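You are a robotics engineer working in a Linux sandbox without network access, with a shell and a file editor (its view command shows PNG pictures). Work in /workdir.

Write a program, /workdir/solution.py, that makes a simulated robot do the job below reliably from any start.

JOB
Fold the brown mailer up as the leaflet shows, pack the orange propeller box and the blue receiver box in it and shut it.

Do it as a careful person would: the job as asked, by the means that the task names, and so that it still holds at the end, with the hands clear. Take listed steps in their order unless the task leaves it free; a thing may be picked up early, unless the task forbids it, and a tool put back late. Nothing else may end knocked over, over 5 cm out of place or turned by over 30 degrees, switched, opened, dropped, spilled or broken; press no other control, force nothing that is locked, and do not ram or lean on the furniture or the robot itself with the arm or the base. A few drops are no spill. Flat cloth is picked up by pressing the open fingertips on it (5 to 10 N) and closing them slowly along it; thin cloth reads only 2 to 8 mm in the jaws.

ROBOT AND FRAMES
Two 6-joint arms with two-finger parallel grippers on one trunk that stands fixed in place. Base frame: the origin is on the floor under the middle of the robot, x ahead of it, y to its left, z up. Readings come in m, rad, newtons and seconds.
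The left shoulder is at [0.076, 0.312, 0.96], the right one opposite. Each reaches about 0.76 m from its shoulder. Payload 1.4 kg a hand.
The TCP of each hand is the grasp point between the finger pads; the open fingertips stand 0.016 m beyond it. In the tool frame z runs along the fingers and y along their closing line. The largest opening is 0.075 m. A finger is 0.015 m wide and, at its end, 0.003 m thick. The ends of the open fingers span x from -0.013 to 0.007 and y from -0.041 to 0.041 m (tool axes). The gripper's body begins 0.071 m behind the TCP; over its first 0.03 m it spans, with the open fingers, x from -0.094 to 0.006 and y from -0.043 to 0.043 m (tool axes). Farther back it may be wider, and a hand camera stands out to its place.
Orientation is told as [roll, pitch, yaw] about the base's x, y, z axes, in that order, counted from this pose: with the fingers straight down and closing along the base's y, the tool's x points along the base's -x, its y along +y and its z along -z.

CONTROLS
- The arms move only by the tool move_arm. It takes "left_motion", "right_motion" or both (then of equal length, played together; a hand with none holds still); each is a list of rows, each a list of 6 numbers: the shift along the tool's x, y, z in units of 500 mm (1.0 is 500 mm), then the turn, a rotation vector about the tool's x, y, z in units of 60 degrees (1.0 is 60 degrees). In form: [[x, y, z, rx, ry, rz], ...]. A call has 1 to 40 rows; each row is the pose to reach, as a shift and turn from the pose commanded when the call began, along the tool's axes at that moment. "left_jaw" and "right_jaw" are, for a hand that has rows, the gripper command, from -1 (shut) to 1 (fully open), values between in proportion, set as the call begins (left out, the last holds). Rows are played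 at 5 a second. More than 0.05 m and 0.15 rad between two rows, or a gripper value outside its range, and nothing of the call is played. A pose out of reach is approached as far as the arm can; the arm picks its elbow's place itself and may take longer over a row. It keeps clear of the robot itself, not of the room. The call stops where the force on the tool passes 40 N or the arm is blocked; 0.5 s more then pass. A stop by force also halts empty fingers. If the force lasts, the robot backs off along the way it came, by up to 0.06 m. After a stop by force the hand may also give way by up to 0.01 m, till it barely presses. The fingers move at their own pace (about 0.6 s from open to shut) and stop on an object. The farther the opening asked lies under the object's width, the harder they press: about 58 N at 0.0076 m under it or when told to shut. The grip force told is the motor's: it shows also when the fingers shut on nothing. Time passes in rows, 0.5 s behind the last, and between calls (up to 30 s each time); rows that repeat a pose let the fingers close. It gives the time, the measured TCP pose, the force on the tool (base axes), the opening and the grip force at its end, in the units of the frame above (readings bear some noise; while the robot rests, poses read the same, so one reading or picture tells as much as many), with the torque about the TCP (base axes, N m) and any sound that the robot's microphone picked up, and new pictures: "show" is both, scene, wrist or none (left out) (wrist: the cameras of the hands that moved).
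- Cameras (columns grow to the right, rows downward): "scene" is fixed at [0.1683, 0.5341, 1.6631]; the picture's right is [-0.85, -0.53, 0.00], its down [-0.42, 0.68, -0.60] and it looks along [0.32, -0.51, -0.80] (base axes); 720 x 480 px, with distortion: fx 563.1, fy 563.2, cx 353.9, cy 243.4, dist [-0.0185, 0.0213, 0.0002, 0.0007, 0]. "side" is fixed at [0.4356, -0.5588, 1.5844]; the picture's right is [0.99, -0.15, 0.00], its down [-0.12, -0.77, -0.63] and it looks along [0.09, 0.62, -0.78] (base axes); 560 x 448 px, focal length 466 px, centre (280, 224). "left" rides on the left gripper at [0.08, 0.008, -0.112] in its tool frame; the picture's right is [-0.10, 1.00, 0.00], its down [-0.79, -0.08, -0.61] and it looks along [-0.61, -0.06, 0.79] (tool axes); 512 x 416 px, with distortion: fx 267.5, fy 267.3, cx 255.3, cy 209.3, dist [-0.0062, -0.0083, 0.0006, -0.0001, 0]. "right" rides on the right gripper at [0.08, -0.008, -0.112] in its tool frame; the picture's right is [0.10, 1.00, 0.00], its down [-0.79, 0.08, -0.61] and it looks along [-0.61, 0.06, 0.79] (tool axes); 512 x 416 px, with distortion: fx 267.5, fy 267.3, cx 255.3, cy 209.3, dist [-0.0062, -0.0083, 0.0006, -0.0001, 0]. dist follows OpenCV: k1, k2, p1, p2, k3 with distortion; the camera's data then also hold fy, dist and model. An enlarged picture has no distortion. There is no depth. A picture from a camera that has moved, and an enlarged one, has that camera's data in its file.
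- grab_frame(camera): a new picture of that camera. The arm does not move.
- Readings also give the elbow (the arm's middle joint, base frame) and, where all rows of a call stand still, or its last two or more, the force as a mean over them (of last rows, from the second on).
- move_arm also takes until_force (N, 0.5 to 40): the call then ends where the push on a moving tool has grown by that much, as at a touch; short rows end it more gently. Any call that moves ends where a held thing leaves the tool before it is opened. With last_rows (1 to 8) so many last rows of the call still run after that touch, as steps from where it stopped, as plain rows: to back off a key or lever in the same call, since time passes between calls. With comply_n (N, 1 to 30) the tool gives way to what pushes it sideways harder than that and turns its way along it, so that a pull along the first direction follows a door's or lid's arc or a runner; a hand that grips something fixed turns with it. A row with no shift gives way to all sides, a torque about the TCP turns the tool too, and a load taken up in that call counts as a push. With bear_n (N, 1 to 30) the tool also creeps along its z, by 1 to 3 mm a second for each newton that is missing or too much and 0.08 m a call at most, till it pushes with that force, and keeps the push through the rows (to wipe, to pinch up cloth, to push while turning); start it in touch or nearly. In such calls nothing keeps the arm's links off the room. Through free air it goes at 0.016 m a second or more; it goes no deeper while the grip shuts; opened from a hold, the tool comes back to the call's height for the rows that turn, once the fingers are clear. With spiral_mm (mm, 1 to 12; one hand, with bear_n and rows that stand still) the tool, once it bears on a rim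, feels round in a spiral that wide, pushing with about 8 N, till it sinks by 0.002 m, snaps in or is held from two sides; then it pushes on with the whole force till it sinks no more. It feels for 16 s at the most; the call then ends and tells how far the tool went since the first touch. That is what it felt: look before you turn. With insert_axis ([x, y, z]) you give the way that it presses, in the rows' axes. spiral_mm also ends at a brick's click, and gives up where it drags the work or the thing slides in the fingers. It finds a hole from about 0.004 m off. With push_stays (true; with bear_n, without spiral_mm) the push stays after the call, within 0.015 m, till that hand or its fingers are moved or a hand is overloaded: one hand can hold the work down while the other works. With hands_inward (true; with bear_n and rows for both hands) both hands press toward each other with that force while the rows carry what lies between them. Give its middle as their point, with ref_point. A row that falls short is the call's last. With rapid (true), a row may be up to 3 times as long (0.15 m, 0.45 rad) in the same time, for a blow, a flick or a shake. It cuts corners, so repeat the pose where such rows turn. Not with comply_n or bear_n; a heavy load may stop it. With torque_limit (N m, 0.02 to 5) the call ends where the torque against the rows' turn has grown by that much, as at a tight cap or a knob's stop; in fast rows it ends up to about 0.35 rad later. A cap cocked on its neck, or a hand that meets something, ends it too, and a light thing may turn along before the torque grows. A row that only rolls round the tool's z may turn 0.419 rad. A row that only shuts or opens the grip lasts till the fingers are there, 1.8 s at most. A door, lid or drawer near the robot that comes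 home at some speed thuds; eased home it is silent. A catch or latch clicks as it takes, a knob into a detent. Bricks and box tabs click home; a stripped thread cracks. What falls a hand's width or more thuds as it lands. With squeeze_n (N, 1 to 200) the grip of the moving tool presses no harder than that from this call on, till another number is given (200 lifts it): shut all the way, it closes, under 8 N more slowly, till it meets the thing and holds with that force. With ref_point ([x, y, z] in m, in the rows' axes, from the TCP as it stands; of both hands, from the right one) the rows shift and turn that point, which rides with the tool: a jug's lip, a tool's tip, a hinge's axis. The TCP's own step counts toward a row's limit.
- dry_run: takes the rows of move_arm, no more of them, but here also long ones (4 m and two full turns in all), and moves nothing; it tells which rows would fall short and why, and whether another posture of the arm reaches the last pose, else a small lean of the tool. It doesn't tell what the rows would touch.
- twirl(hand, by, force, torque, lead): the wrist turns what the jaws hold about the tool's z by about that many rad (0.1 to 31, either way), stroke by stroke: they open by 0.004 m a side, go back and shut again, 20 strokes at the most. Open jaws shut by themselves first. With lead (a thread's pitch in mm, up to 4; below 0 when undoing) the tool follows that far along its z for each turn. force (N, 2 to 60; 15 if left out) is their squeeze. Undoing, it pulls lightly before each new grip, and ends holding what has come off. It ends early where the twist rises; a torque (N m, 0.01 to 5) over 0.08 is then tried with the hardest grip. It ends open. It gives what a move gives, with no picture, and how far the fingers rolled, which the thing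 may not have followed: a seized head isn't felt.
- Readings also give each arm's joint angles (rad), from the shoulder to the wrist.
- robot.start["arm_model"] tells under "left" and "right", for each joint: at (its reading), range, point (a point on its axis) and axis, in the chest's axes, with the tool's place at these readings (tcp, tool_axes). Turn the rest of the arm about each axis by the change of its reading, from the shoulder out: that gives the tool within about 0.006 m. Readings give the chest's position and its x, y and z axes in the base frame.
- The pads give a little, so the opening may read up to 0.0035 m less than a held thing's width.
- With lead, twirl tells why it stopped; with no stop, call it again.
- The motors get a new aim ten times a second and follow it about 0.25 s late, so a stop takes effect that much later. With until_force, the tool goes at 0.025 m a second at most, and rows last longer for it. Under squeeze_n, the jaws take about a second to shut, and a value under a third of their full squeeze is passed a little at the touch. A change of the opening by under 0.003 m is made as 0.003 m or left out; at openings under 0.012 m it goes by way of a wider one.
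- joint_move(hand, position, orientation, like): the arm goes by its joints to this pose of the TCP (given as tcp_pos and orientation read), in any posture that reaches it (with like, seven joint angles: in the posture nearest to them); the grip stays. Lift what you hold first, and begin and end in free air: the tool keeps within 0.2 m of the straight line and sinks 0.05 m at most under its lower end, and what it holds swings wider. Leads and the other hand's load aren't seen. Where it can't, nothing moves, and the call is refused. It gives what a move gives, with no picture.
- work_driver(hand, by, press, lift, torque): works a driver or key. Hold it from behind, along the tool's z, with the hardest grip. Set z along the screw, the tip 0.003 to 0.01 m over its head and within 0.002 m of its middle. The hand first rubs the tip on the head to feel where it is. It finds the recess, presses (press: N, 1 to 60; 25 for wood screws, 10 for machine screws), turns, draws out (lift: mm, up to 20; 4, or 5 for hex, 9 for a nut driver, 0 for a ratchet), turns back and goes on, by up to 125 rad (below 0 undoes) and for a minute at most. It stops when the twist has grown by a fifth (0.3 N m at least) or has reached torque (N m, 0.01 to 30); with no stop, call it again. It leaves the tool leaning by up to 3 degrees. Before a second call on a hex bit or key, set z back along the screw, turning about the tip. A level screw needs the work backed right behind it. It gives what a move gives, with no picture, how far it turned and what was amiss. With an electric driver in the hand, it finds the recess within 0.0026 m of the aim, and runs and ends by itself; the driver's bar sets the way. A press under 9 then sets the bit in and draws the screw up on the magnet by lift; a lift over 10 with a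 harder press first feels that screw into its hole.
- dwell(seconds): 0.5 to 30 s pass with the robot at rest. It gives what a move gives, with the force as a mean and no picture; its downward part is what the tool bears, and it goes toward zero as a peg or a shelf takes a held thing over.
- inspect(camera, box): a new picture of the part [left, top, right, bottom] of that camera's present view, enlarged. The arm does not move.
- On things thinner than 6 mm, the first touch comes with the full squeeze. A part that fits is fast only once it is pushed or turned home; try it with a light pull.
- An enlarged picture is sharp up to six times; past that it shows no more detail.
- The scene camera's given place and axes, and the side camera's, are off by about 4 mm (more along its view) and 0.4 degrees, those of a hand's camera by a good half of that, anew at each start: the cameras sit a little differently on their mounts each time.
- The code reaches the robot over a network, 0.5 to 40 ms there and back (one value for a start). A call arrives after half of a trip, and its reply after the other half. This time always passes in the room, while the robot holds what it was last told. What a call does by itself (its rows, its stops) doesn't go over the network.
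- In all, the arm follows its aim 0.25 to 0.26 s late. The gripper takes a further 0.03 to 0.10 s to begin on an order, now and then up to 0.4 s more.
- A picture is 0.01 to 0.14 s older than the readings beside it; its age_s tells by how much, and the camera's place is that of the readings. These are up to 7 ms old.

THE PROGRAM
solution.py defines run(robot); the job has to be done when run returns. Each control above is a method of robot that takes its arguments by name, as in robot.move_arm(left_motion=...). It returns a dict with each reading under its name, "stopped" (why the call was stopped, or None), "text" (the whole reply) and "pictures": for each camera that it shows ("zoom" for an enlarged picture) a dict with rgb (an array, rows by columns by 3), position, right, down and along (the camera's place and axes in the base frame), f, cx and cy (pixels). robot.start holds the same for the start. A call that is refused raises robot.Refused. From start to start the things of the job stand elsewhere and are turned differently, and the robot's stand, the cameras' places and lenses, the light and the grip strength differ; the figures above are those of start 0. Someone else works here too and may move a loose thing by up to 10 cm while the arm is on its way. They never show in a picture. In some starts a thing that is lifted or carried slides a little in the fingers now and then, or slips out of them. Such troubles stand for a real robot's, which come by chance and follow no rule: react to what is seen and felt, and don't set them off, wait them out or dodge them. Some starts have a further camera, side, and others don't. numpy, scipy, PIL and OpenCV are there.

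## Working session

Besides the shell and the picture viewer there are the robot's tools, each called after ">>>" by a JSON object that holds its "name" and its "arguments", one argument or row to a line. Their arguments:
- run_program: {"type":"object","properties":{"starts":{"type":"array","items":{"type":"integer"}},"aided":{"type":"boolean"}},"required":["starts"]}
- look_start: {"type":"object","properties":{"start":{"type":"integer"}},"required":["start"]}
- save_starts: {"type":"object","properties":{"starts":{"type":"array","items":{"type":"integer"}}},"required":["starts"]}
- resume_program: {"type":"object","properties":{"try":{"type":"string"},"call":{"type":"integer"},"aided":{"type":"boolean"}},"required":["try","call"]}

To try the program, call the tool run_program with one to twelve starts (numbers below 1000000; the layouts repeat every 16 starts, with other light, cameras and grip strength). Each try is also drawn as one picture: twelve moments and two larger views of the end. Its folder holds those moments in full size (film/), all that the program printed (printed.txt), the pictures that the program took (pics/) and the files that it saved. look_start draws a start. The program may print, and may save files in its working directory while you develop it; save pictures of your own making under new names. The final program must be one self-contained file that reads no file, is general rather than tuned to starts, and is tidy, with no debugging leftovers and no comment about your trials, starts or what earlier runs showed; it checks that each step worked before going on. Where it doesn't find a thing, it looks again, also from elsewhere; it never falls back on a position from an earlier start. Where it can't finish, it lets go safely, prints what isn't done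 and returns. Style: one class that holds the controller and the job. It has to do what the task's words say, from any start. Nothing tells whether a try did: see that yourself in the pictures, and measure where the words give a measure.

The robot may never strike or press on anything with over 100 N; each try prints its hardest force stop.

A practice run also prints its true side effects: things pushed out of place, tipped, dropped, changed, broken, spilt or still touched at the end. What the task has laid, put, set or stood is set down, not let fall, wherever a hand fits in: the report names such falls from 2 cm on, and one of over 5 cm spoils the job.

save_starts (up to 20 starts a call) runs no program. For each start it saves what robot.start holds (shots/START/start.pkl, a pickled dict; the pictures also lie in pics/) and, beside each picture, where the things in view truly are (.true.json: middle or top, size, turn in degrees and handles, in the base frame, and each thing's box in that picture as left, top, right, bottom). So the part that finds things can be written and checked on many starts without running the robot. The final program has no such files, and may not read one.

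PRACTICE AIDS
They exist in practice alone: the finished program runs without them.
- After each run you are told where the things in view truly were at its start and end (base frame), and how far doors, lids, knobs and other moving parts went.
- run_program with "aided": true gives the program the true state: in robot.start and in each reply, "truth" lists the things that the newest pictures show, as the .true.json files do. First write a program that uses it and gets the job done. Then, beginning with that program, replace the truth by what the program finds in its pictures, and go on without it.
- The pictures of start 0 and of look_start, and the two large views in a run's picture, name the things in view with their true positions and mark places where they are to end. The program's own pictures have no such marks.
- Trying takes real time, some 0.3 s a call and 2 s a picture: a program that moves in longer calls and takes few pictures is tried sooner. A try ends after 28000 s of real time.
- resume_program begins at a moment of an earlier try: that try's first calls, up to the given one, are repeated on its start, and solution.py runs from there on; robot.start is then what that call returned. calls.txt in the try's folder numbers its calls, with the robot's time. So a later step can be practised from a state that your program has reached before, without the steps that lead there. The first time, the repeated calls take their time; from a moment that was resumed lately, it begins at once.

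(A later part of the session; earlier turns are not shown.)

```bash
cd /workdir && wc -l src/*.py && cat src/a_head.py && cat src/b_card.py
```

```text
   85 src/a_head.py
  234 src/b_card.py
  230 src/c_motion.py
  211 src/d_vision.py
  325 src/f_steps.py
   69 src/g_pack.py
   96 src/h_shut.py
  128 src/y_job.py
 1378 total
"""Fold the mailer, pack the two boxes and shut it.

Lengths are in mm and angles in degrees, except joint angles (rad). Poses are 4x4 matrices. The world frame is the
robot's base frame lifted to the table top. The mailer frame lies under the middle of the mailer's floor, with X along
its long side and Y toward the lid. A hand's pose is that of the point between its fingertips.
"""
import re
from types import SimpleNamespace

import cv2
import numpy as np
from scipy.optimize import least_squares
from scipy.spatial.distance import cdist
from scipy.spatial.transform import Rotation

SIDE = {'left': 1, 'right': -1}
OTHER = {'left': 'right', 'right': 'left'}
TABLE_HEIGHT = 740.0
CARD = 1.5
JOINT_RANGE = np.array([[-2.58, 3.02], [-1.54, 2.06], [0.035, 3.05], [-1.536, 1.536], [0.035, 3.107], [-2.06, 2.06]])
PLAN = np.stack(np.meshgrid(np.arange(130, 830, 4), np.arange(-600, 600, 4), indexing='ij'), -1)
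SHELF = 172, 155
FINGER_BALLS = np.array([[-2, 2, -7, 8], [-10, 4, -26, 17], [-22, 6, -50, 26], [-55, 8, -72, 26], [-14, 10, -72, 22]])
FINGER_HULL = np.array([[x, y, z] for z, back, thick in ((2, -10, 5), (-30, -34, 12), (-72, -95, 27)) for x in (back, 8) for y in (-2, thick)])
FINGER_APEX = np.array([5.0, 38.8, 0])
BODY_BALLS = np.array([[-80, 24, -96, 26], [-14, 24, -94, 24], [-48, 0, -135, 34], [-48, 0, -185, 36], [40, 0, -129, 14],
                       [82, 6, -130, 22]])


def shift(x=0.0, y=0.0, z=0.0):
    pose = np.eye(4)
    pose[:3, 3] = x, y, z
    return pose


def turn(axis, degrees):
    """Rotation about the axis 'x', 'y' or 'z'."""
    i, j = {'x': (1, 2), 'y': (2, 0), 'z': (0, 1)}[axis]
    pose = np.eye(4)
    pose[i, i] = pose[j, j] = cos(degrees)
    pose[j, i] = sin(degrees)
    pose[i, j] = -pose[j, i]
    return pose


def twist(six):
    """Pose from a shift and a rotation vector in rad."""
    pose = shift(*six[:3])
    pose[:3, :3] = cv2.Rodrigues(np.array(six[3:], float))[0]
    return pose


def untwist(pose):
    return np.r_[pose[:3, 3], Rotation.from_matrix(pose[:3, :3]).as_rotvec()]


def sin(degrees):
    return np.sin(np.radians(degrees))


def cos(degrees):
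    return np.cos(np.radians(degrees))


def wrap(degrees, period=360):
    return (degrees + period / 2) % period - period / 2


def heading(vector):
    return np.degrees(np.arctan2(vector[1], vector[0]))


def apply(pose, points):
    return np.asarray(points, float) @ pose[:3, :3].T + pose[:3, 3]


def hand_pose(point, camera, lean=0.0, tilt=0.0):
    """Fingers down at a point, the camera on the side with that heading. The wrist leans toward the camera's side by
    `lean`; `tilt` swings the fingers along their closing line, toward the heading camera + 90."""
    return shift(*point) @ turn('z', camera) @ turn('x', tilt) @ turn('y', lean) @ turn('x', 180)


inv = np.linalg.inv


def mailer_panels():
    """The blank as name: (parent, distance of the crease from the middle, heading away from the crease, outline)."""
    def whole(half):
        return half + [(-x, y) for x, y in half[::-1]]

    panels = {
        'floor': (None, 0, 0, whole([(86, -51), (86, 51)])),
        'front': ('floor', 51, -90, whole([(5.2, -99.2), (9.1, -103), (10.5, -108.2), (84, -108.2), (84, -51)])),
        'back': ('floor', 51, 90, whole([(84, 51), (84, 108)])),
        'lid': ('back', 108, 90, whole([(78, 108), (78, 207.7)])),
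        'tuck': ('lid', 207.7, 90, whole([(74, 207.7), (74, 238), (72.3, 247), (67.5, 254), (60.5, 259), (52, 260.5)]))}
    ear = [(83.4, 53), (127, 53), (130.5, 57), (130.5, 91.5), (106, 106), (83.4, 107)]
    wing = [(77.4, 110), (92, 114), (100, 120), (110, 130), (120, 142.5), (127, 154), (127, 187), (77.4, 204.5)]
    for end, sign, away in (('left ', -1, 180), ('right ', 1, 0)):
        for name, parent, crease, outline in (
                ('front ear', 'front', 83.4, [(x, -y) for x, y in ear[::-1]]),
                ('back ear', 'back', 83.4, ear),
                ('outer', 'floor', 86, [(86, -52), (142.8, -52), (142.8, 52), (86, 52)]),
                ('top', end + 'outer', 142.8, [(142.8, -49.3), (147.5, -49.3), (147.5, 49.3), (142.8, 49.3)]),
                ('inner', end + 'top', 147.5, [(147.5, -49.3), (203.6, -46.3), (203.6, 46.3), (147.5, 49.3)]),
                ('wing', 'lid', 77.4, wing)):
            panels[end + name] = (parent, crease, away, [(sign * x, y) for x, y in outline[::sign]])
    return panels


def box_panels(size):
    """A small box as a sheet of the same kind: its top, with four sides to be folded down."""
    x, y, height = size / [2, 2, 1] - CARD / 2
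    panels = {'top': (None, 0, 0, [(x, -y), (x, y), (-x, y), (-x, -y)])}
    for away, near, half in ((0, x, y), (90, y, x), (180, x, y), (270, y, x)):
        side = [(near, -half, 0), (near + height, -half, 0), (near + height, half, 0), (near, half, 0)]
        panels[away] = ('top', near, away, apply(turn('z', away), side)[:, :2])
    return panels


def make_sheet(panels):
    """A foldable sheet: its creases, a map of its panels at 1 mm, and close-set points along their outlines."""
    creases = {name: turn('z', away) @ shift(distance) for name, (_, distance, away, _) in panels.items()}
    chart, rings, cut, hinged = np.full((600, 600), -1, np.int32), [], [], []
    for number, (name, (parent, *_, corners)) in enumerate(panels.items()):
        corners = np.c_[corners, np.zeros(len(corners))]
        cv2.fillPoly(chart, [np.round(corners[:, :2] + 300).astype(np.int32)], number)
        ring = np.vstack([np.linspace(a, b, 1 + int(np.linalg.norm(b - a) / 7), endpoint=False)
                          for a, b in zip(corners, np.roll(corners, -1, 0))])
        middles = (ring + np.roll(ring, -1, 0)) / 2
        on = {other: np.abs(apply(inv(creases[other]), middles)[:, 0]) < 0.7
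              for other in panels if panels[other][0] == name or parent and other == name}
        rings.append(ring)
        cut.append(~np.any(list(on.values()), 0))
        hinged.append(on.get(name, np.zeros(len(ring), bool)))
    rows = np.split(np.arange(sum(map(len, rings))), np.cumsum([len(ring) for ring in rings])[:-1])
    return SimpleNamespace(
        parents={name: panel[0] for name, panel in panels.items()}, creases={name: (c, inv(c)) for name, c in creases.items()},
        chart=chart, points=np.vstack(rings), rows=rows, following=np.concatenate([np.roll(row, -1) for row in rows]),
        panel=np.repeat(np.arange(len(rows)), [len(row) for row in rows]), cut=np.concatenate(cut), hinged=np.concatenate(hinged))


BLANK = make_sheet(mailer_panels())
FLAT = dict.fromkeys(BLANK.parents, 0.0)
BOXES = {'orange': np.array([110.0, 38, 17]), 'blue': np.array([66.0, 46, 17])}
BOX_SHEETS = {name: make_sheet(box_panels(size)) for name, size in BOXES.items()}


def panel_frames(fold, sheet=BLANK):
    """For each panel, the pose that takes its middle plane from the flat sheet to its place at these fold angles."""
    frames = {}
    for name, parent in sheet.parents.items():
        crease, back = sheet.creases[name]
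        frames[name] = frames[parent] @ crease @ turn('y', -fold[name]) @ back if parent else shift(z=CARD / 2)
    return frames


def make_view(picture):
    """A picture without distortion as logarithmic brightness and hues, with its lens and its camera's given pose."""
    focal, centre = np.array([picture['f'], picture.get('fy', picture['f'])]), np.array([picture['cx'], picture['cy']])
    lens = np.array([[focal[0], 0, centre[0]], [0, focal[1], centre[1]], [0, 0, 1]])
    maps = cv2.initUndistortRectifyMap(lens, np.array(picture.get('dist', [0.0] * 5), float), None, lens,
                                       picture['rgb'].shape[1::-1], cv2.CV_32FC1)
    rgb = cv2.remap(picture['rgb'].astype(np.float32), *maps, cv2.INTER_LINEAR, borderMode=cv2.BORDER_REPLICATE)
    red, green, blue = np.log(cv2.GaussianBlur(rgb, (0, 0), 0.7) + 12).transpose(2, 0, 1)
    pose = shift(*np.array(picture['position']) * 1000 - [0, 0, TABLE_HEIGHT])
    pose[:3, :3] = Rotation.from_matrix(np.c_[picture['right'], picture['down'], picture['along']]).as_matrix()
    return SimpleNamespace(focal=focal, centre=centre, given=pose, pose=pose, free=np.ones(red.shape, np.float32),
                           light=(red + green + blue) / 3, warmth=red - blue - 0.05, green=green - (red + blue) / 2)


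def project(view, points):
    local = (np.asarray(points, float) - view.pose[:3, 3]) @ view.pose[:3, :3]
    return local[..., :2] / np.maximum(local[..., 2:], 20) * view.focal + view.centre


def on_table(view, pixels, height=0.0):
    """Where the rays through the pixels meet a level plane."""
    rays = np.insert((pixels - view.centre) / view.focal, 2, 1, -1) @ view.pose[:3, :3].T
    return view.pose[:3, 3] + rays * (height - view.pose[2, 3]) / np.minimum(rays[..., 2:], -1e-3)


def sample(image, pixels):
    return cv2.remap(image, pixels.astype(np.float32).reshape(-1, pixels.shape[-2], 2), None, cv2.INTER_LINEAR).reshape(pixels.shape[:-1])


def plan(views, feature, height=0.0):
    """The views' mean of a feature over the table, as seen from above; zero where none of them sees it."""
    points, total, weights = np.insert(PLAN, 2, height, -1), 0, 0.05
    for view in views:
        pixels = project(view, points)
        weight = sample(view.free, pixels)
        total, weights = total + weight * sample(feature(view), pixels), weights + weight
    return (total / weights).astype(np.float32)


def search(image, outline, border, step):
    """The pose at which an outline (a map at 1 mm) is best filled, and its border best left empty, in a plan image; and
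    how well, up to 1."""
    outline = np.uint8(outline)
    ring = cv2.dilate(outline, np.ones((2 * border + 1,) * 2)) - outline
    weights = (outline / outline.sum() - ring / ring.sum()).astype(np.float32) * 8
    span = np.arange(-1, 1.01, 1 / np.ceil(np.hypot(*np.argwhere(ring).T - 300).max() / 4))
    offsets = np.stack(np.meshgrid(*[span * (len(span) - 1) * 2] * 2, indexing='ij'), -1)
    best = -1, None
    for yaw in range(0, 360, step):
        template = sample(weights, offsets @ turn('z', yaw)[:2, :2] + 300)
        _, score, _, (column, row) = cv2.minMaxLoc(cv2.filter2D(image, -1, template, borderType=cv2.BORDER_CONSTANT))
        best = max(best, (score, shift(*PLAN[row, column]) @ turn('z', yaw)), key=lambda choice: choice[0])
    return best[::-1]


def colour_of(thing, view):
    """How much each pixel has the colour of the mailer, the mat or a box, from -1 to 1."""
    red_over_green, green_over_blue = view.warmth / 2 - view.green, view.warmth / 2 + view.green
    margins = {'mailer': [view.warmth / 0.25],
               'mat': [(-view.warmth - 0.15) / 0.08, (0.03 - green_over_blue) / 0.05],
               'blue': [(-green_over_blue - 0.3) / 0.08],
               'orange': [(red_over_green - 0.22) / 0.08, (green_over_blue - 0.4) / 0.12]}
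    return np.clip(np.min(margins[thing], 0), -1, 1)


def finger_apex(image, guess):
    """The topmost point of the dark finger near a pixel."""
    left, top = np.round(guess).astype(int) - 20
    patch = cv2.resize(image[top:top + 44, left:left + 41], None, fx=4, fy=4, interpolation=cv2.INTER_CUBIC)
    labels = cv2.connectedComponents(np.uint8(patch < np.percentile(patch, [3, 55]).mean()))[1]
    rows, columns = np.nonzero(labels == np.bincount(labels[labels > 0]).argmax())
    end = rows < rows.min() + 16
    return np.array([columns[end].mean() - 1.5, rows.min() - 2]) / 4 + [left, top]


def draw(view, sheet, pose, fold):
    """The outlines of a folded sheet in a view: their corners' pixels, and for the pieces between them the middle, the
    outward direction and a weight, which is zero where no edge would show."""
    frames = pose @ np.array(list(panel_frames(fold, sheet).values()))
    turns, places = frames[:, :3, :3], frames[:, :3, 3]
    eyes = np.einsum('fji,fj->fi', turns, view.pose[:3, 3] - places)
    facing = np.sign(eyes[:, 2])
    points = sheet.points + np.outer(facing[sheet.panel], [0, 0, CARD / 2])
    points = np.einsum('nij,nj->ni', turns[sheet.panel], points) + places[sheet.panel]
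    local = ((points + points[sheet.following]) / 2 - places[:, None]) @ turns
    behind, pieces = np.nonzero(local[..., 2] * facing[:, None] < -CARD)
    eye, end = eyes[behind], local[behind, pieces]
    hits = np.clip(eye[:, :2] + (end - eye)[:, :2] * eye[:, 2:] / (eye - end)[:, 2:] + 300.5, 0, 599).astype(int)
    shown = sheet.cut | sheet.hinged & (np.abs([fold[name] for name in sheet.parents]) > 35)[sheet.panel]
    shown[pieces[sheet.chart[hits[:, 1], hits[:, 0]] == behind]] = False
    corners = project(view, points)
    way, middles = corners[sheet.following] - corners, (corners[sheet.following] + corners) / 2
    length = np.hypot(*way.T) + 1e-6
    outward = way[:, ::-1] * [-1, 1] * (facing[sheet.panel] / length)[:, None]
    return corners, middles, outward, shown * np.minimum(length / 6, 1) * (sample(view.free, middles) > 0.99)


def track(views, sheet, shape, doubt, pairs=()):
    """Fit a sheet to the views. `shape` gives its pose and fold angles from values that are expected to lie within `doubt`
    of zero; `pairs` of them are also tried against each other. Each view's `match` image tells how much a pixel speaks
    for the sheet (1) or against it (-1).
    Returns the values, their information matrix, and the share of the outline that was found."""
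    def coarse_score(values):
        score = -0.3 * np.sum((values / doubt) ** 2)
        for view, (cover, edges) in zip(views, maps):
            corners, middles, outward, weight = draw(view, sheet, *shape(values))
            mask = np.zeros(cover.shape, np.uint8)
            for row in sheet.rows:
                cv2.fillPoly(mask, [np.clip(corners[row] * 4 - 6, -3e4, 3e4).astype(np.int32)], 1, shift=4)
            column, row = (np.round(middles[weight > 0]) // 2).astype(int).T
            slant = np.round(np.arctan2(*outward[weight > 0].T[::-1]) * 8 / np.pi).astype(int) % 8
            score += cover[mask > 0].sum() + weight[weight > 0] @ edges[slant, row, column]
        return score

    def coarse_maps(view):
        slopes = np.array([[cv2.Sobel(image, -1, *order) / 4 for order in ((1, 0), (0, 1))] for image in (view.light, view.warmth)])
        across = np.array([np.linalg.norm(slopes[:, 0] * cos(slant) + slopes[:, 1] * sin(slant), axis=0) for slant in np.arange(8) * 22.5])
        edges = np.minimum(np.maximum(across - np.roll(across, 4, 0), 0) / 0.16, 1).astype(np.float32)
        edges = [cv2.GaussianBlur(cv2.dilate(edge, np.ones((3, 3))), (0, 0), 1.6)[::2, ::2] - 0.3 for edge in edges]
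        return cv2.blur(view.match * view.free, (4, 4))[2::4, 2::4] / 6, np.array(edges)

    def find_edges(view, values, reach):
        _, middles, outward, weight = draw(view, sheet, *shape(values))
        steps = np.arange(-reach - 2.5, reach + 2.6, 0.5)
        lines = middles[:, None] + outward[:, None] * steps[:, None]
        light, warmth, match, free = (sample(image, lines) for image in (view.light, view.warmth, view.colour, view.free))
        strength = np.hypot(light[:, 7:-3] - light[:, 3:-7], warmth[:, 7:-3] - warmth[:, 3:-7])
        strength *= (match[:, :-10] > 0.25) * (free[:, 10:] > 0.99)
        steps = steps[5:-5]
        best = (np.minimum(strength, 0.3 + strength / 5) * np.exp(-0.5 * (steps / reach) ** 2)).argmax(1)
        near = strength ** 4 * (np.abs(steps - steps[best, None]) < 1.6)
        offset = near @ steps / (near.sum(1) + 1e-12)
        return middles + outward * offset[:, None], outward, weight, np.clip((strength[np.arange(len(best)), best] - 0.05) / 0.15, 0, 1)

    def misses(values):
        return np.concatenate([((draw(view, sheet, *shape(values))[1] - pixels) * outward).sum(1)
                               for view, (pixels, outward, *_) in zip(views, found)])

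    maps, values, units = [coarse_maps(view) for view in views], np.zeros(len(doubt)), np.eye(len(doubt))
    ways = [*(units * doubt), *((units[a] - units[b]) * min(doubt[a], doubt[b]) for a, b in pairs)]
    for span, count in ((2.5, 13), (1.2, 9), (0.5, 7), (0.2, 7)):
        for way in ways:
            if span * way.max() > 3.2:
                values = max((values + way * step for step in np.linspace(-span, span, count)), key=coarse_score)
    for reach in (9, 6, 4, 3, 2, 2):
        found = [find_edges(view, values, reach) for view in views]
        weight, strength = (np.concatenate([edges[k] for edges in found]) for k in (2, 3))
        miss = misses(values)
        slope = np.array([misses(values + 0.05 * unit) - miss for unit in units]).T / 0.05
        step = np.zeros(len(doubt))
        for _ in range(5):
            trust = weight * strength / (1 + ((miss + slope @ step) / (reach / 3)) ** 2) / 4
            information = slope.T * trust @ slope + np.diag(doubt ** -2.0)
            step = -np.linalg.solve(information, slope.T @ (trust * miss) + values / doubt ** 2)
        values = values + step
    return values, information, 4 * trust.sum() / (weight.sum() + 10)


class Unfinished(Exception):
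    """A step could not be done."""
```

```bash
cd /workdir && cat src/c_motion.py
```

```text
class MailerJob:
    def __init__(self, robot):
        self.robot = robot
        self.reply = robot.start
        self.error = {hand: np.zeros(24) for hand in SIDE}
        self.command = {hand: self.read_pose(hand) for hand in SIDE}
        self.aim = {hand: self.tip(hand) for hand in SIDE}
        pictures = {camera: make_view(picture) for camera, picture in robot.start['pictures'].items()}
        self.seat = {hand: inv(self.read_pose(hand)) @ pictures[hand].given for hand in SIDE}
        self.fixed = {camera: view for camera, view in pictures.items() if camera not in SIDE}
        self.skew = {camera: np.zeros(6) for camera in pictures}
        self.mat = np.array([[130.0, -600], [830, 600]])
        self.mailer = shift(400)
        self.fold = dict(FLAT)
        self.doubt = {}
        self.box = {}
        self.clicks = 0

    # ---------------------------------------------------------------- arm model

    @staticmethod
    def links(hand, joints):
        """Frames at the shoulder, elbow, forearm's end, wrist and fingertips."""
        side, q = SIDE[hand], np.degrees(joints)
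        shoulder = shift(60, 300 * side, 960 - TABLE_HEIGHT) @ turn('z', -side * q[0]) @ shift(20) @ turn('y', q[1])
        elbow = shoulder @ shift(z=264) @ turn('y', q[2])
        forearm = elbow @ shift(-60, 0, 245) @ turn('y', q[3] - 180)
        wrist = forearm @ shift(z=-74) @ turn('x', side * (q[4] - 90))
        return shoulder, elbow, forearm, wrist, wrist @ turn('z', side * q[5]) @ turn('y', 180) @ shift(44, 0, 182.3)

    @staticmethod
    def solve(hand, pose):
        """Joint angles for a fingertip pose of the ideal arm, and the slack (rad) to its limits."""
        side = SIDE[hand]
        wrist = apply(pose, [-44, 0, -182.3]) - [60, 300 * side, 960 - TABLE_HEIGHT]
        swing = np.arctan2(wrist[1], wrist[0])
        m = turn('z', -np.degrees(swing)) @ pose @ turn('y', 180)
        pitch = np.arctan2(m[0, 2], m[2, 2])
        out, up = np.hypot(*wrist[:2]) - 20 + 74 * np.sin(pitch), wrist[2] + 74 * np.cos(pitch)
        upper, fore = 264, np.hypot(245, 60)
        stretch = (out ** 2 + up ** 2 - upper ** 2 - fore ** 2) / (2 * upper * fore)
        bend = np.arccos(np.clip(stretch, -1, 1))
        q2 = np.arctan2(out, up) - np.arctan2(fore * np.sin(bend), upper + fore * np.cos(bend))
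        q3 = bend + np.arctan2(60, 245)
        q = np.array([-side * swing, q2, q3, pitch + np.pi - q2 - q3, np.pi / 2 - side * np.arcsin(np.clip(m[1, 2], -1, 1)),
                      side * np.arctan2(m[1, 0], m[1, 1])])
        return q, min((q - JOINT_RANGE[:, 0]).min(), (JOINT_RANGE[:, 1] - q).min(), 2 * (0.97 - stretch))

    def weight_torques(self, hand, joints):
        shoulder, elbow, forearm, wrist, tips = self.links(hand, joints)
        pivots = np.array([frame[:3, 3] for frame in (shoulder, elbow, forearm, wrist, wrist)])
        axes = np.array([shoulder[:3, 1]] * 3 + [SIDE[hand] * wrist[:3, 0], SIDE[hand] * wrist[:3, 2]])
        centres = np.array([pivots[:2].mean(0), pivots[1:3].mean(0), pivots[3], pivots[3], apply(tips, [-40, 0, -96])])
        arms = (centres[None] - pivots[:, None]) * np.triu(np.tile([1.5, 1.0, 0.45, 0.4, 0.6], (5, 1)))[..., None]
        arms = arms.sum(1) * 9.8e-3
        return np.r_[0, arms[:, 0] * axes[:, 1] - arms[:, 1] * axes[:, 0]]

    def mount(self, hand, error):
        foot = shift(60, 300 * SIDE[hand], 180)
        return foot @ twist(error[18:24]) @ inv(foot)

    def true_pose(self, hand, read):
        """Where the fingertips are when the motors give this pose. The error holds the joints' offsets and sag, and the
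        misalignments of the hand and of the arm's foot."""
        error, joints = self.error[hand], self.solve(hand, read)[0]
        joints = joints + error[:6] + error[6:12] * self.weight_torques(hand, joints)
        return self.mount(hand, error) @ self.links(hand, joints)[-1] @ twist(error[12:18])

    def joints_for(self, hand, pose):
        """Motor angles that bring the fingertips to a true pose, and the slack to the limits."""
        error = self.error[hand]
        joints, slack = self.solve(hand, inv(self.mount(hand, error)) @ pose @ inv(twist(error[12:18])))
        joints = joints - error[:6] - error[6:12] * self.weight_torques(hand, joints)
        return joints, min(slack, (joints - JOINT_RANGE[:, 0]).min(), (JOINT_RANGE[:, 1] - joints).min())

    # ---------------------------------------------------------------- readings

    def read_pose(self, hand):
        pose = shift(*np.array(self.reply[hand + '_tcp_pos']) * 1000 - [0, 0, TABLE_HEIGHT])
        pose[:3, :3] = Rotation.from_euler('xyz', self.reply[hand + '_orientation']).as_matrix()
        return pose @ turn('y', 180) @ shift(z=16)

    def tip(self, hand):
        return self.true_pose(hand, self.read_pose(hand))

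    def local_tip(self, hand):
        return inv(self.mailer) @ self.tip(hand)

    def opening(self, hand):
        return self.reply[hand + '_grip_width'] * 1000

    def push(self, hand):
        return self.reply[hand + '_force'][2]

    # ---------------------------------------------------------------- motion

    def play(self, paths, jaws=None, **options):
        """Play a list of true poses for each hand, one a row. Tells whether all of them were played."""
        count = max(len(path) for path in paths.values())
        paths = {hand: path + path[-1:] * (count - len(path)) for hand, path in paths.items()}
        motions, ends = {}, {}
        for hand, path in paths.items():
            solved = [self.joints_for(hand, pose) for pose in path[:40]]
            if min(slack for _, slack in solved) < -0.04:
                raise Unfinished(f'the {hand} arm cannot reach')
            reads = [self.links(hand, joints)[-1] for joints, _ in solved]
            rows = [untwist(inv(self.command[hand] @ shift(z=-16)) @ read @ shift(z=-16)) for read in reads]
            motions[hand + '_motion'] = (rows / np.repeat([500, np.pi / 3], 3)).tolist()
            if jaws and hand in jaws:
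                motions[hand + '_jaw'] = float(np.clip(jaws[hand] / 37.5 - 1, -1, 1))
            ends[hand] = reads[-1], path[len(reads) - 1]
        self.reply = self.robot.move_arm(**motions, **options)
        self.clicks += 'click' in self.reply['text']
        stop, played = self.reply['stopped'], 40
        for hand in paths:
            self.command[hand], self.aim[hand] = (self.read_pose(hand), self.tip(hand)) if stop else ends[hand]
        if stop:
            if 'left the tool' not in stop:
                return False
            played = min(count - 1, int(re.search(r'row (\d+)', stop).group(1)))
            paths = {hand: path[:played] + self.line(self.aim[hand], [path[played]], 20) + path[played + 1:]
                     for hand, path in paths.items()}
        return played >= count or self.play({hand: path[played:] for hand, path in paths.items()}, jaws, **options)

    def resync(self, hand):
        """In free air, put the robot's commanded pose back to one that is known here."""
        self.command[hand], self.aim[hand] = self.read_pose(hand), self.tip(hand)
        self.reply = self.robot.joint_move(hand=hand, position=self.reply[hand + '_tcp_pos'],
                                           orientation=self.reply[hand + '_orientation'], like=self.reply[hand + '_joint angles'])

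    def line(self, start, poses, pace):
        """Rows along straight pieces through the poses, at most `pace` mm apart."""
        rows = []
        for end in poses:
            way, swing = end[:3, 3] - start[:3, 3], untwist(inv(start) @ end)[3:]
            count = int(max(np.linalg.norm(way) / pace, np.linalg.norm(swing) / min(0.12, pace / 100)) + 0.999) or 1
            rows += [shift(*way * k) @ start @ twist([0, 0, 0, *swing * k]) for k in np.arange(1, count + 1) / count]
            start = end
        return rows

    def glide(self, ways, pace=20, rest=1, jaws=None, **options):
        """Move each hand along straight pieces through its poses, then let it rest for some rows."""
        rows = {hand: self.line(self.aim[hand], poses, pace) for hand, poses in ways.items()}
        return self.play({hand: path + path[-1:] * rest for hand, path in rows.items()}, jaws, **options)

    def move(self, hand, *poses, jaw=None, **options):
        return self.glide({hand: poses or [self.aim[hand]]}, jaws=None if jaw is None else {hand: jaw}, **options)

    def rise(self, hand, height, **options):
        return self.move(hand, shift(z=height) @ self.aim[hand], **options)

    def balls(self, hand, pose, width):
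        """Centres and radii of balls that cover the hand and the forearm."""
        _, elbow, forearm, *_ = self.links(hand, self.solve(hand, pose)[0])
        half = np.vstack([FINGER_BALLS + [0, width / 2, 0, 0], BODY_BALLS])
        both = np.vstack([half, half * [1, -1, 1, 1]])
        arm = [apply(forearm, [60, 0, -74]), forearm[:3, 3], *apply(elbow, [[-60, 0, z] for z in (180, 120, 60)])]
        return np.vstack([np.c_[apply(pose, both[:, :3]), both[:, 3]], np.c_[arm, [42, 52, 38, 38, 38]]])

    @staticmethod
    def shelf_gap(balls):
        return (np.maximum(balls[:, 0] - SHELF[0], balls[:, 2] - SHELF[1]) - balls[:, 3]).min()

    def reachable(self, hand, poses):
        """The least slack along the poses; negative also where the hand would come near the robot's own shelf."""
        return min(min(self.joints_for(hand, pose)[1], self.shelf_gap(self.balls(hand, pose, 20)) / 100 - 0.08) for pose in poses)

    def obstacles(self, hands):
        """Balls that cover the raised card and those hands."""
        card = np.vstack([np.vstack([outline, (outline[::2] + outline.mean(0)) / 2]) for outline in self.outline()])
        card = card[card[:, 2] > 15]
        return np.vstack([np.c_[card, np.full(len(card), 4)], [[0, 0, -999, 0]],
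                          *[self.balls(hand, self.aim[hand], self.opening(hand)) for hand in hands]])

    def gap(self, hand, pose, width, obstacles):
        balls = self.balls(hand, pose, width)
        apart = cdist(balls[:, :3], obstacles[:, :3]) - balls[:, 3:] - obstacles[:, 3]
        leaflet = max(560, self.mat[1, 0] - 65) + 0.5 * balls[:, 2] - balls[:, 0] - balls[:, 3]
        return min(apart.min(), self.shelf_gap(balls), (balls[:, 2] - balls[:, 3]).min() - 20, leaflet.min() + 10)

    def swing(self, hand, *stops):
        """Poses along straight pieces between the stops, turning the way that the joints allow."""
        for start, end in zip(stops, stops[1:]):
            first, last = self.joints_for(hand, start)[0], self.joints_for(hand, end)[0]
            for k in np.linspace(0, 1, 2 + int(np.abs(last - first).max() / 0.08))[1:-1]:
                pose = self.true_pose(hand, self.links(hand, first + k * (last - first))[-1])
                pose[:3, 3] = start[:3, 3] + k * (end[:3, 3] - start[:3, 3])
                yield pose
            yield end

    def route(self, hand, goal, width, obstacles):
        """The rows of the freest of several ways to the goal: up, over and down."""
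        def cost(rows):
            slack = min(self.joints_for(hand, pose)[1] for pose in rows)
            return len(rows) + 1e6 * max(0, -slack) + sum(max(0, 30 - self.gap(hand, pose, width, obstacles)) ** 2 / 20 for pose in rows)

        best = np.inf, None
        for via in ([], [hand_pose([320, self.mailer[1, 3] + 150 * SIDE[hand], 140], 150 * SIDE[hand], 15)], [self.parked(hand)]):
            for height in (70, 110, 150, 200):
                stops = [shift(z=max(0, height - pose[2, 3])) @ pose for pose in (self.aim[hand], *via, goal)]
                rows = self.line(self.aim[hand], [stops[0], *self.swing(hand, *stops), goal], 35)
                best = min(best, (cost(rows), rows), key=lambda choice: choice[0])
            if best[0] < 150:
                break
        return best[1]

    def travel(self, goals, jaws=None):
        """Bring the hands to their goals through free air."""
        obstacles = self.obstacles([hand for hand in SIDE if hand not in goals])
        routes = {hand: self.route(hand, goal, (jaws or {}).get(hand, self.opening(hand)), obstacles) for hand, goal in goals.items()}
        return self.play({hand: rows + rows[-1:] for hand, rows in routes.items()}, jaws, squeeze_n=200)

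    def parked(self, hand):
        return hand_pose([300, 330 * SIDE[hand], 170], 150 * SIDE[hand], 10)

    def at(self, point, camera, lean=0.0, tilt=0.0):
        """A hand pose given in the mailer frame."""
        return self.mailer @ hand_pose(point, camera, lean, tilt)

    def press(self, hands, force, depth=25):
        """Lower the hands until each bears on something with that force."""
        floor = {hand: self.aim[hand][2, 3] - depth for hand in hands}
        while True:
            hands = [hand for hand in hands
                     if self.tip(hand)[2, 3] - self.aim[hand][2, 3] < 2.2 or self.push(hand) < force - 1.5]
            if not hands or any(self.aim[hand][2, 3] < floor[hand] for hand in hands):
                return not hands
            self.glide({hand: [shift(z=-np.clip((force - self.push(hand)) / 3, 1, 3)) @ self.aim[hand]]
                        for hand in hands}, rest=0)
```

```bash
cd /workdir && cat src/d_vision.py
```

```text
    # ---------------------------------------------------------------- seeing

    def camera_pose(self, camera, given):
        if camera in SIDE:
            given = self.true_pose(camera, given @ inv(self.seat[camera])) @ self.seat[camera]
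        return given @ twist(self.skew[camera])

    def mask_arms(self, camera, view):
        view.camera, view.pose, view.free = camera, self.camera_pose(camera, view.given), np.ones_like(view.light)
        for hand in SIDE:
            pose, width = self.tip(hand), self.opening(hand)
            if hand == camera:
                view.free[int(0.72 * len(view.free)):] = 0
                for side in (1, -1):
                    corners = project(view, apply(pose, (FINGER_HULL + [0, width / 2, 0]) * [1, side, 1]))
                    cv2.fillConvexPoly(view.free, cv2.convexHull(corners.astype(np.int32)), 0)
                continue
            upper_arm = [frame[:3, 3] for frame in self.links(hand, self.solve(hand, pose)[0])[:2]]
            balls = np.vstack([self.balls(hand, pose, width), np.c_[np.linspace(*upper_arm, 6), np.full(6, 52)]])
            depths = (balls[:, :3] - view.pose[:3, 3]) @ view.pose[:3, 2]
            for pixel, radius, depth in zip(project(view, balls[:, :3]), balls[:, 3] + 9, depths):
                if depth > radius:
                    cv2.circle(view.free, pixel.astype(int).tolist(), int(radius * view.focal[0] / depth), 0, -1)
        return view

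    def outline(self):
        frames = panel_frames(self.fold).values()
        return [apply(self.mailer @ frame, BLANK.points[row[::2]]) for frame, row in zip(frames, BLANK.rows)]

    def in_sight(self, camera):
        """The share of the mailer that no arm hides from a fixed camera."""
        view = self.mask_arms(camera, self.fixed[camera])
        return sample(view.free, project(view, np.vstack(self.outline()))).mean()

    def see(self, camera, margin=None):
        """A new view. With a margin, that of a fixed camera is enlarged to the mailer and so much around it."""
        if margin and camera in self.fixed:
            view, points = self.fixed[camera], np.vstack(self.outline())
            pixels = np.vstack([project(view, points + margin * step) for step in np.vstack([np.eye(3), -np.eye(3)])])
            box = np.clip([pixels.min(0), pixels.max(0)], 0, view.free.shape[::-1]).astype(int)
            if np.ptp(box, axis=0).min() > 40:
                return self.mask_arms(camera, make_view(self.robot.inspect(camera=camera, box=box.ravel().tolist())['pictures']['zoom']))
        return self.mask_arms(camera, make_view(self.robot.grab_frame(camera=camera)['pictures'][camera]))

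    def paint(self, views, thing):
        """Prepare the views for tracking a thing. The wood around the mat has the colour of the card, so it tells nothing."""
        for view in views:
            view.colour = view.match = colour_of(thing, view)
            if thing == 'mailer':
                behind = on_table(view, np.dstack(np.indices(view.free.shape)[::-1]))[..., :2]
                on_mat = ((behind > self.mat[0] + 8) & (behind < self.mat[1] - 8)).all(-1)
                view.match = np.where(on_mat, view.colour, np.minimum(view.colour, 0))
            else:
                size = int(8 * view.focal[0] / view.pose[2, 3]) | 1
                view.colour = view.match = cv2.morphologyEx(view.colour, cv2.MORPH_CLOSE, np.ones((size, size)))
        return views

    def surveys(self):
        """Views of the whole table, again and again with the hands in other places."""
        for x, y, camera in ((300, 330, 150), (390, 190, 170), (330, 400, 180), (420, 260, 120)):
            self.travel({hand: hand_pose([x, y * side, 165], camera * side, 14) for hand, side in SIDE.items()}, dict.fromkeys(SIDE, 75))
            yield [self.see(camera) for camera in self.skew]

    def find_mat(self, views):
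        blue = np.uint8(plan(views, lambda view: colour_of('mat', view)) > 0.3)
        _, labels, stats, _ = cv2.connectedComponentsWithStats(cv2.morphologyEx(blue, cv2.MORPH_OPEN, np.ones((5, 5))))
        points = PLAN[(labels > 0) & (stats[labels, cv2.CC_STAT_AREA] > 500)]
        if len(points) > 2000:
            self.mat = np.percentile(points, [0.3, 99.7], axis=0)
        return len(points) > 2000

    def find_blank(self):
        """Find the mat and the flat blank with the fixed cameras."""
        views = []
        for survey in self.surveys():
            views += [view for view in survey if view.camera in self.fixed]
            if self.find_mat(views):
                self.mailer, score = search(plan(self.paint(views, 'mailer'), lambda view: view.match), BLANK.chart >= 0, 16, 4)
                if score > 0.5:
                    return
        raise Unfinished('the flat mailer is not to be seen')

    def find_box(self, name, views):
        """Look for a box in the views. Tells whether it was found."""
        def fit(guess):
            def shape(values):
                return guess @ shift(*values[:2], BOXES[name][2] - CARD) @ turn('z', values[2]), dict.fromkeys(sheet.parents, -90)

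            values, _, found = track(near, sheet, shape, np.array([8, 8, 8.0]))
            return found, shift(z=CARD - BOXES[name][2]) @ shape(values)[0]

        sheet = BOX_SHEETS[name]
        guess, score = search(plan(self.paint(views, name), lambda view: view.match, BOXES[name][2]), sheet.chart == 0, 12, 10)
        near = [view for view in views if sample(view.free, project(view, guess[None, :3, 3]))[0] > 0.99]
        if score < 0.3 or not near:
            return False
        found, self.box[name] = max(fit(guess), fit(guess @ turn('z', 90)), key=lambda choice: choice[0])
        self.note('box', name, score, found)
        return found > 0.3

    def locate(self, name):
        if not any(self.find_box(name, views) for views in self.surveys()):
            raise Unfinished(f'the {name} box is not to be seen')

    def expect(self, panel, angle, doubt):
        self.fold[panel], self.doubt[panel] = angle, doubt

    def fit_mailer(self, views, stray):
        def shape(values):
            fold = {panel: self.fold[panel] + value for panel, value in zip(self.doubt, values[3:])}
            return self.mailer @ shift(*values[:2]) @ turn('z', values[2]), {**self.fold, **fold}

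        index = {panel: 3 + number for number, panel in enumerate(self.doubt)}
        pairs = [(index[BLANK.parents[panel]], index[panel]) for panel in index
                 if BLANK.parents[panel] in index and not panel.endswith(('ear', 'wing'))]
        doubt = np.array([stray, stray, stray / 2.5, *self.doubt.values()])
        values, _, found = track(self.paint(views, 'mailer'), BLANK, shape, doubt, pairs)
        return found, *shape(values)

    def look(self, *hands, stray=8):
        """Measure the mailer's pose and its loose creases with the fixed cameras and those of these hands."""
        for stray in (stray, 45):
            views = [self.see(camera, 3 * stray) for camera in (*hands, *self.fixed) if camera in SIDE or self.in_sight(camera) > 0.2]
            found, pose, fold = self.fit_mailer(views, stray)
            self.note('look', views, stray, found, pose, fold)
            if found > 0.35:
                self.mailer, self.fold, self.doubt = pose, fold, dict.fromkeys(self.doubt, 4.0)
                return
        raise Unfinished('the mailer is not to be seen')

    def stand_by(self, *hands, out=60, height=30):
        """Bring the hands to their own sides of the mailer, where their cameras see it."""
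        goals = {hand: hand_pose(self.mailer[:3, 3] + [0, out * SIDE[hand], height], 180, 15, 38 * SIDE[hand]) @ shift(25, 0, -150)
                 for hand in hands}
        self.travel(goals, dict.fromkeys(hands, 75))

    def watch(self, *hands, stray=8, **place):
        self.stand_by(*hands, **place)
        self.look(*hands, stray=stray)

    # ---------------------------------------------------------------- calibration

    def viewpoints(self, hand, count):
        """Poses from which a hand's camera sees the blank, with the joints spread as widely as they can be."""
        side, middle, obstacles = SIDE[hand], apply(self.mailer, [0, 48, 0]), self.obstacles([OTHER[hand]])
        poses = [hand_pose(middle + [x, y * side, 0], camera * side, lean, tilt) @ shift(25, 0, -back)
                 for x, y, back in ((-70, 0, 150), (-10, 70, 130), (-10, -20, 170)) for camera in range(60, 241, 30)
                 for lean in (-12, 12, 38) for tilt in (-42, -20, 0, 20, 42)]
        poses = [pose for pose in poses if self.solve(hand, pose)[1] > 0.15 and self.gap(hand, pose, 75, obstacles) > 40]
        joints = np.array([self.solve(hand, pose)[0] for pose in poses]) * [2, 1.5, 1.5, 1, 1, 0.6]
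        chosen = [joints[:, 5].argmin()]
        while len(chosen) < count:
            chosen.append(cdist(joints, joints[chosen]).min(1).argmax())
        return [poses[index] for index in sorted(chosen, key=lambda index: joints[index, 5])]

    def sight_blank(self, view):
        """The flat blank's pose before a camera, and the weights of that measurement; None if it is not clearly seen."""
        def shape(values):
            return self.mailer @ twist(values / scale), FLAT

        scale = np.repeat([1, 180 / np.pi], 3)
        values, information, found = track(self.paint([view], 'mailer'), BLANK, shape, np.array([20, 20, 14, 2.5, 2.5, 4]))
        spread = (inv(information) + np.diag(np.repeat([0.5, 0.15], 3) ** 2)) / np.outer(scale, scale)
        self.note('sight', view, found, values)
        return (view, inv(view.pose) @ shape(values)[0], inv(np.linalg.cholesky(spread))) if found > 0.35 else None

    def adjust(self, sights, apexes):
        """Fit the errors of both arms and all cameras to the sights of the blank. Returns the share that agrees."""
        def take_on(values):
            values = values * doubt
            self.mailer = blank @ shift(*values[:2]) @ turn('z', values[2])
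            self.error = dict(zip(SIDE, values[3:51].reshape(2, 24)))
            self.skew = dict(zip(self.skew, values[51:].reshape(-1, 6)))

        def misses(values):
            take_on(values)
            poses = [weights @ untwist(inv(self.camera_pose(view.camera, view.given) @ seen) @ self.mailer) for view, seen, weights in sights]
            tips = [apply(inv(self.seat[hand] @ twist(self.skew[hand])), FINGER_APEX * [[1, -1, 1], [1, 1, 1]]) for hand in apexes]
            return np.r_[np.ravel(poses), np.ravel([tip[:, :2] / tip[:, 2:] - rays for tip, rays in zip(tips, apexes.values())]) / 0.002, values]

        arm = np.repeat([0.05, 0.01, 1.0, 0.005, 10, 0.02], [6, 6, 3, 3, 3, 3])
        cameras = [np.repeat([2.3, 0.0045] if camera in SIDE else [5, 0.008], 3) for camera in self.skew]
        blank, doubt = self.mailer, np.concatenate([[15, 15, 3], arm, arm, *cameras])
        values = np.zeros(len(doubt))
        for loss in ('soft_l1', 'cauchy'):
            values = least_squares(misses, values, loss=loss, f_scale=2.5, max_nfev=8).x
        return np.mean(np.linalg.norm(misses(values)[:6 * len(sights)].reshape(-1, 6), axis=1) < 7)

    def calibrate(self):
        """Measure the arms and the cameras against the flat blank. Tells whether the measurements agree."""
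        sights, apexes, clearest = [], {}, dict.fromkeys(self.fixed, 0.3)
        for hand in SIDE:
            self.park(OTHER[hand])
            views = []
            for pose in self.viewpoints(hand, 11):
                self.travel({hand: pose}, {hand: 75})
                views.append(self.see(hand))
                for camera in self.fixed:
                    if self.in_sight(camera) > clearest[camera] + 0.15:
                        clearest[camera] = self.in_sight(camera)
                        sights.append(self.sight_blank(self.see(camera, 45)))
            sights += map(self.sight_blank, views)
            view, backdrop = views[-1], np.percentile([np.exp(view.light) for view in views], 75, axis=0)
            guesses = project(view, apply(self.tip(hand), FINGER_APEX * [[1, -1, 1], [1, 1, 1]]))
            apexes[hand] = (np.array([finger_apex(backdrop, guess) for guess in guesses]) - view.centre) / view.focal
        sights = [sight for sight in sights if sight]
        self.note('cal', sights, apexes)
        agreeing = self.adjust(sights, apexes)
        self.aim = {hand: self.true_pose(hand, self.command[hand]) for hand in SIDE}
        return agreeing > 0.8 and min(sum(view.camera == hand for view, *_ in sights) for hand in SIDE) >= 7
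```

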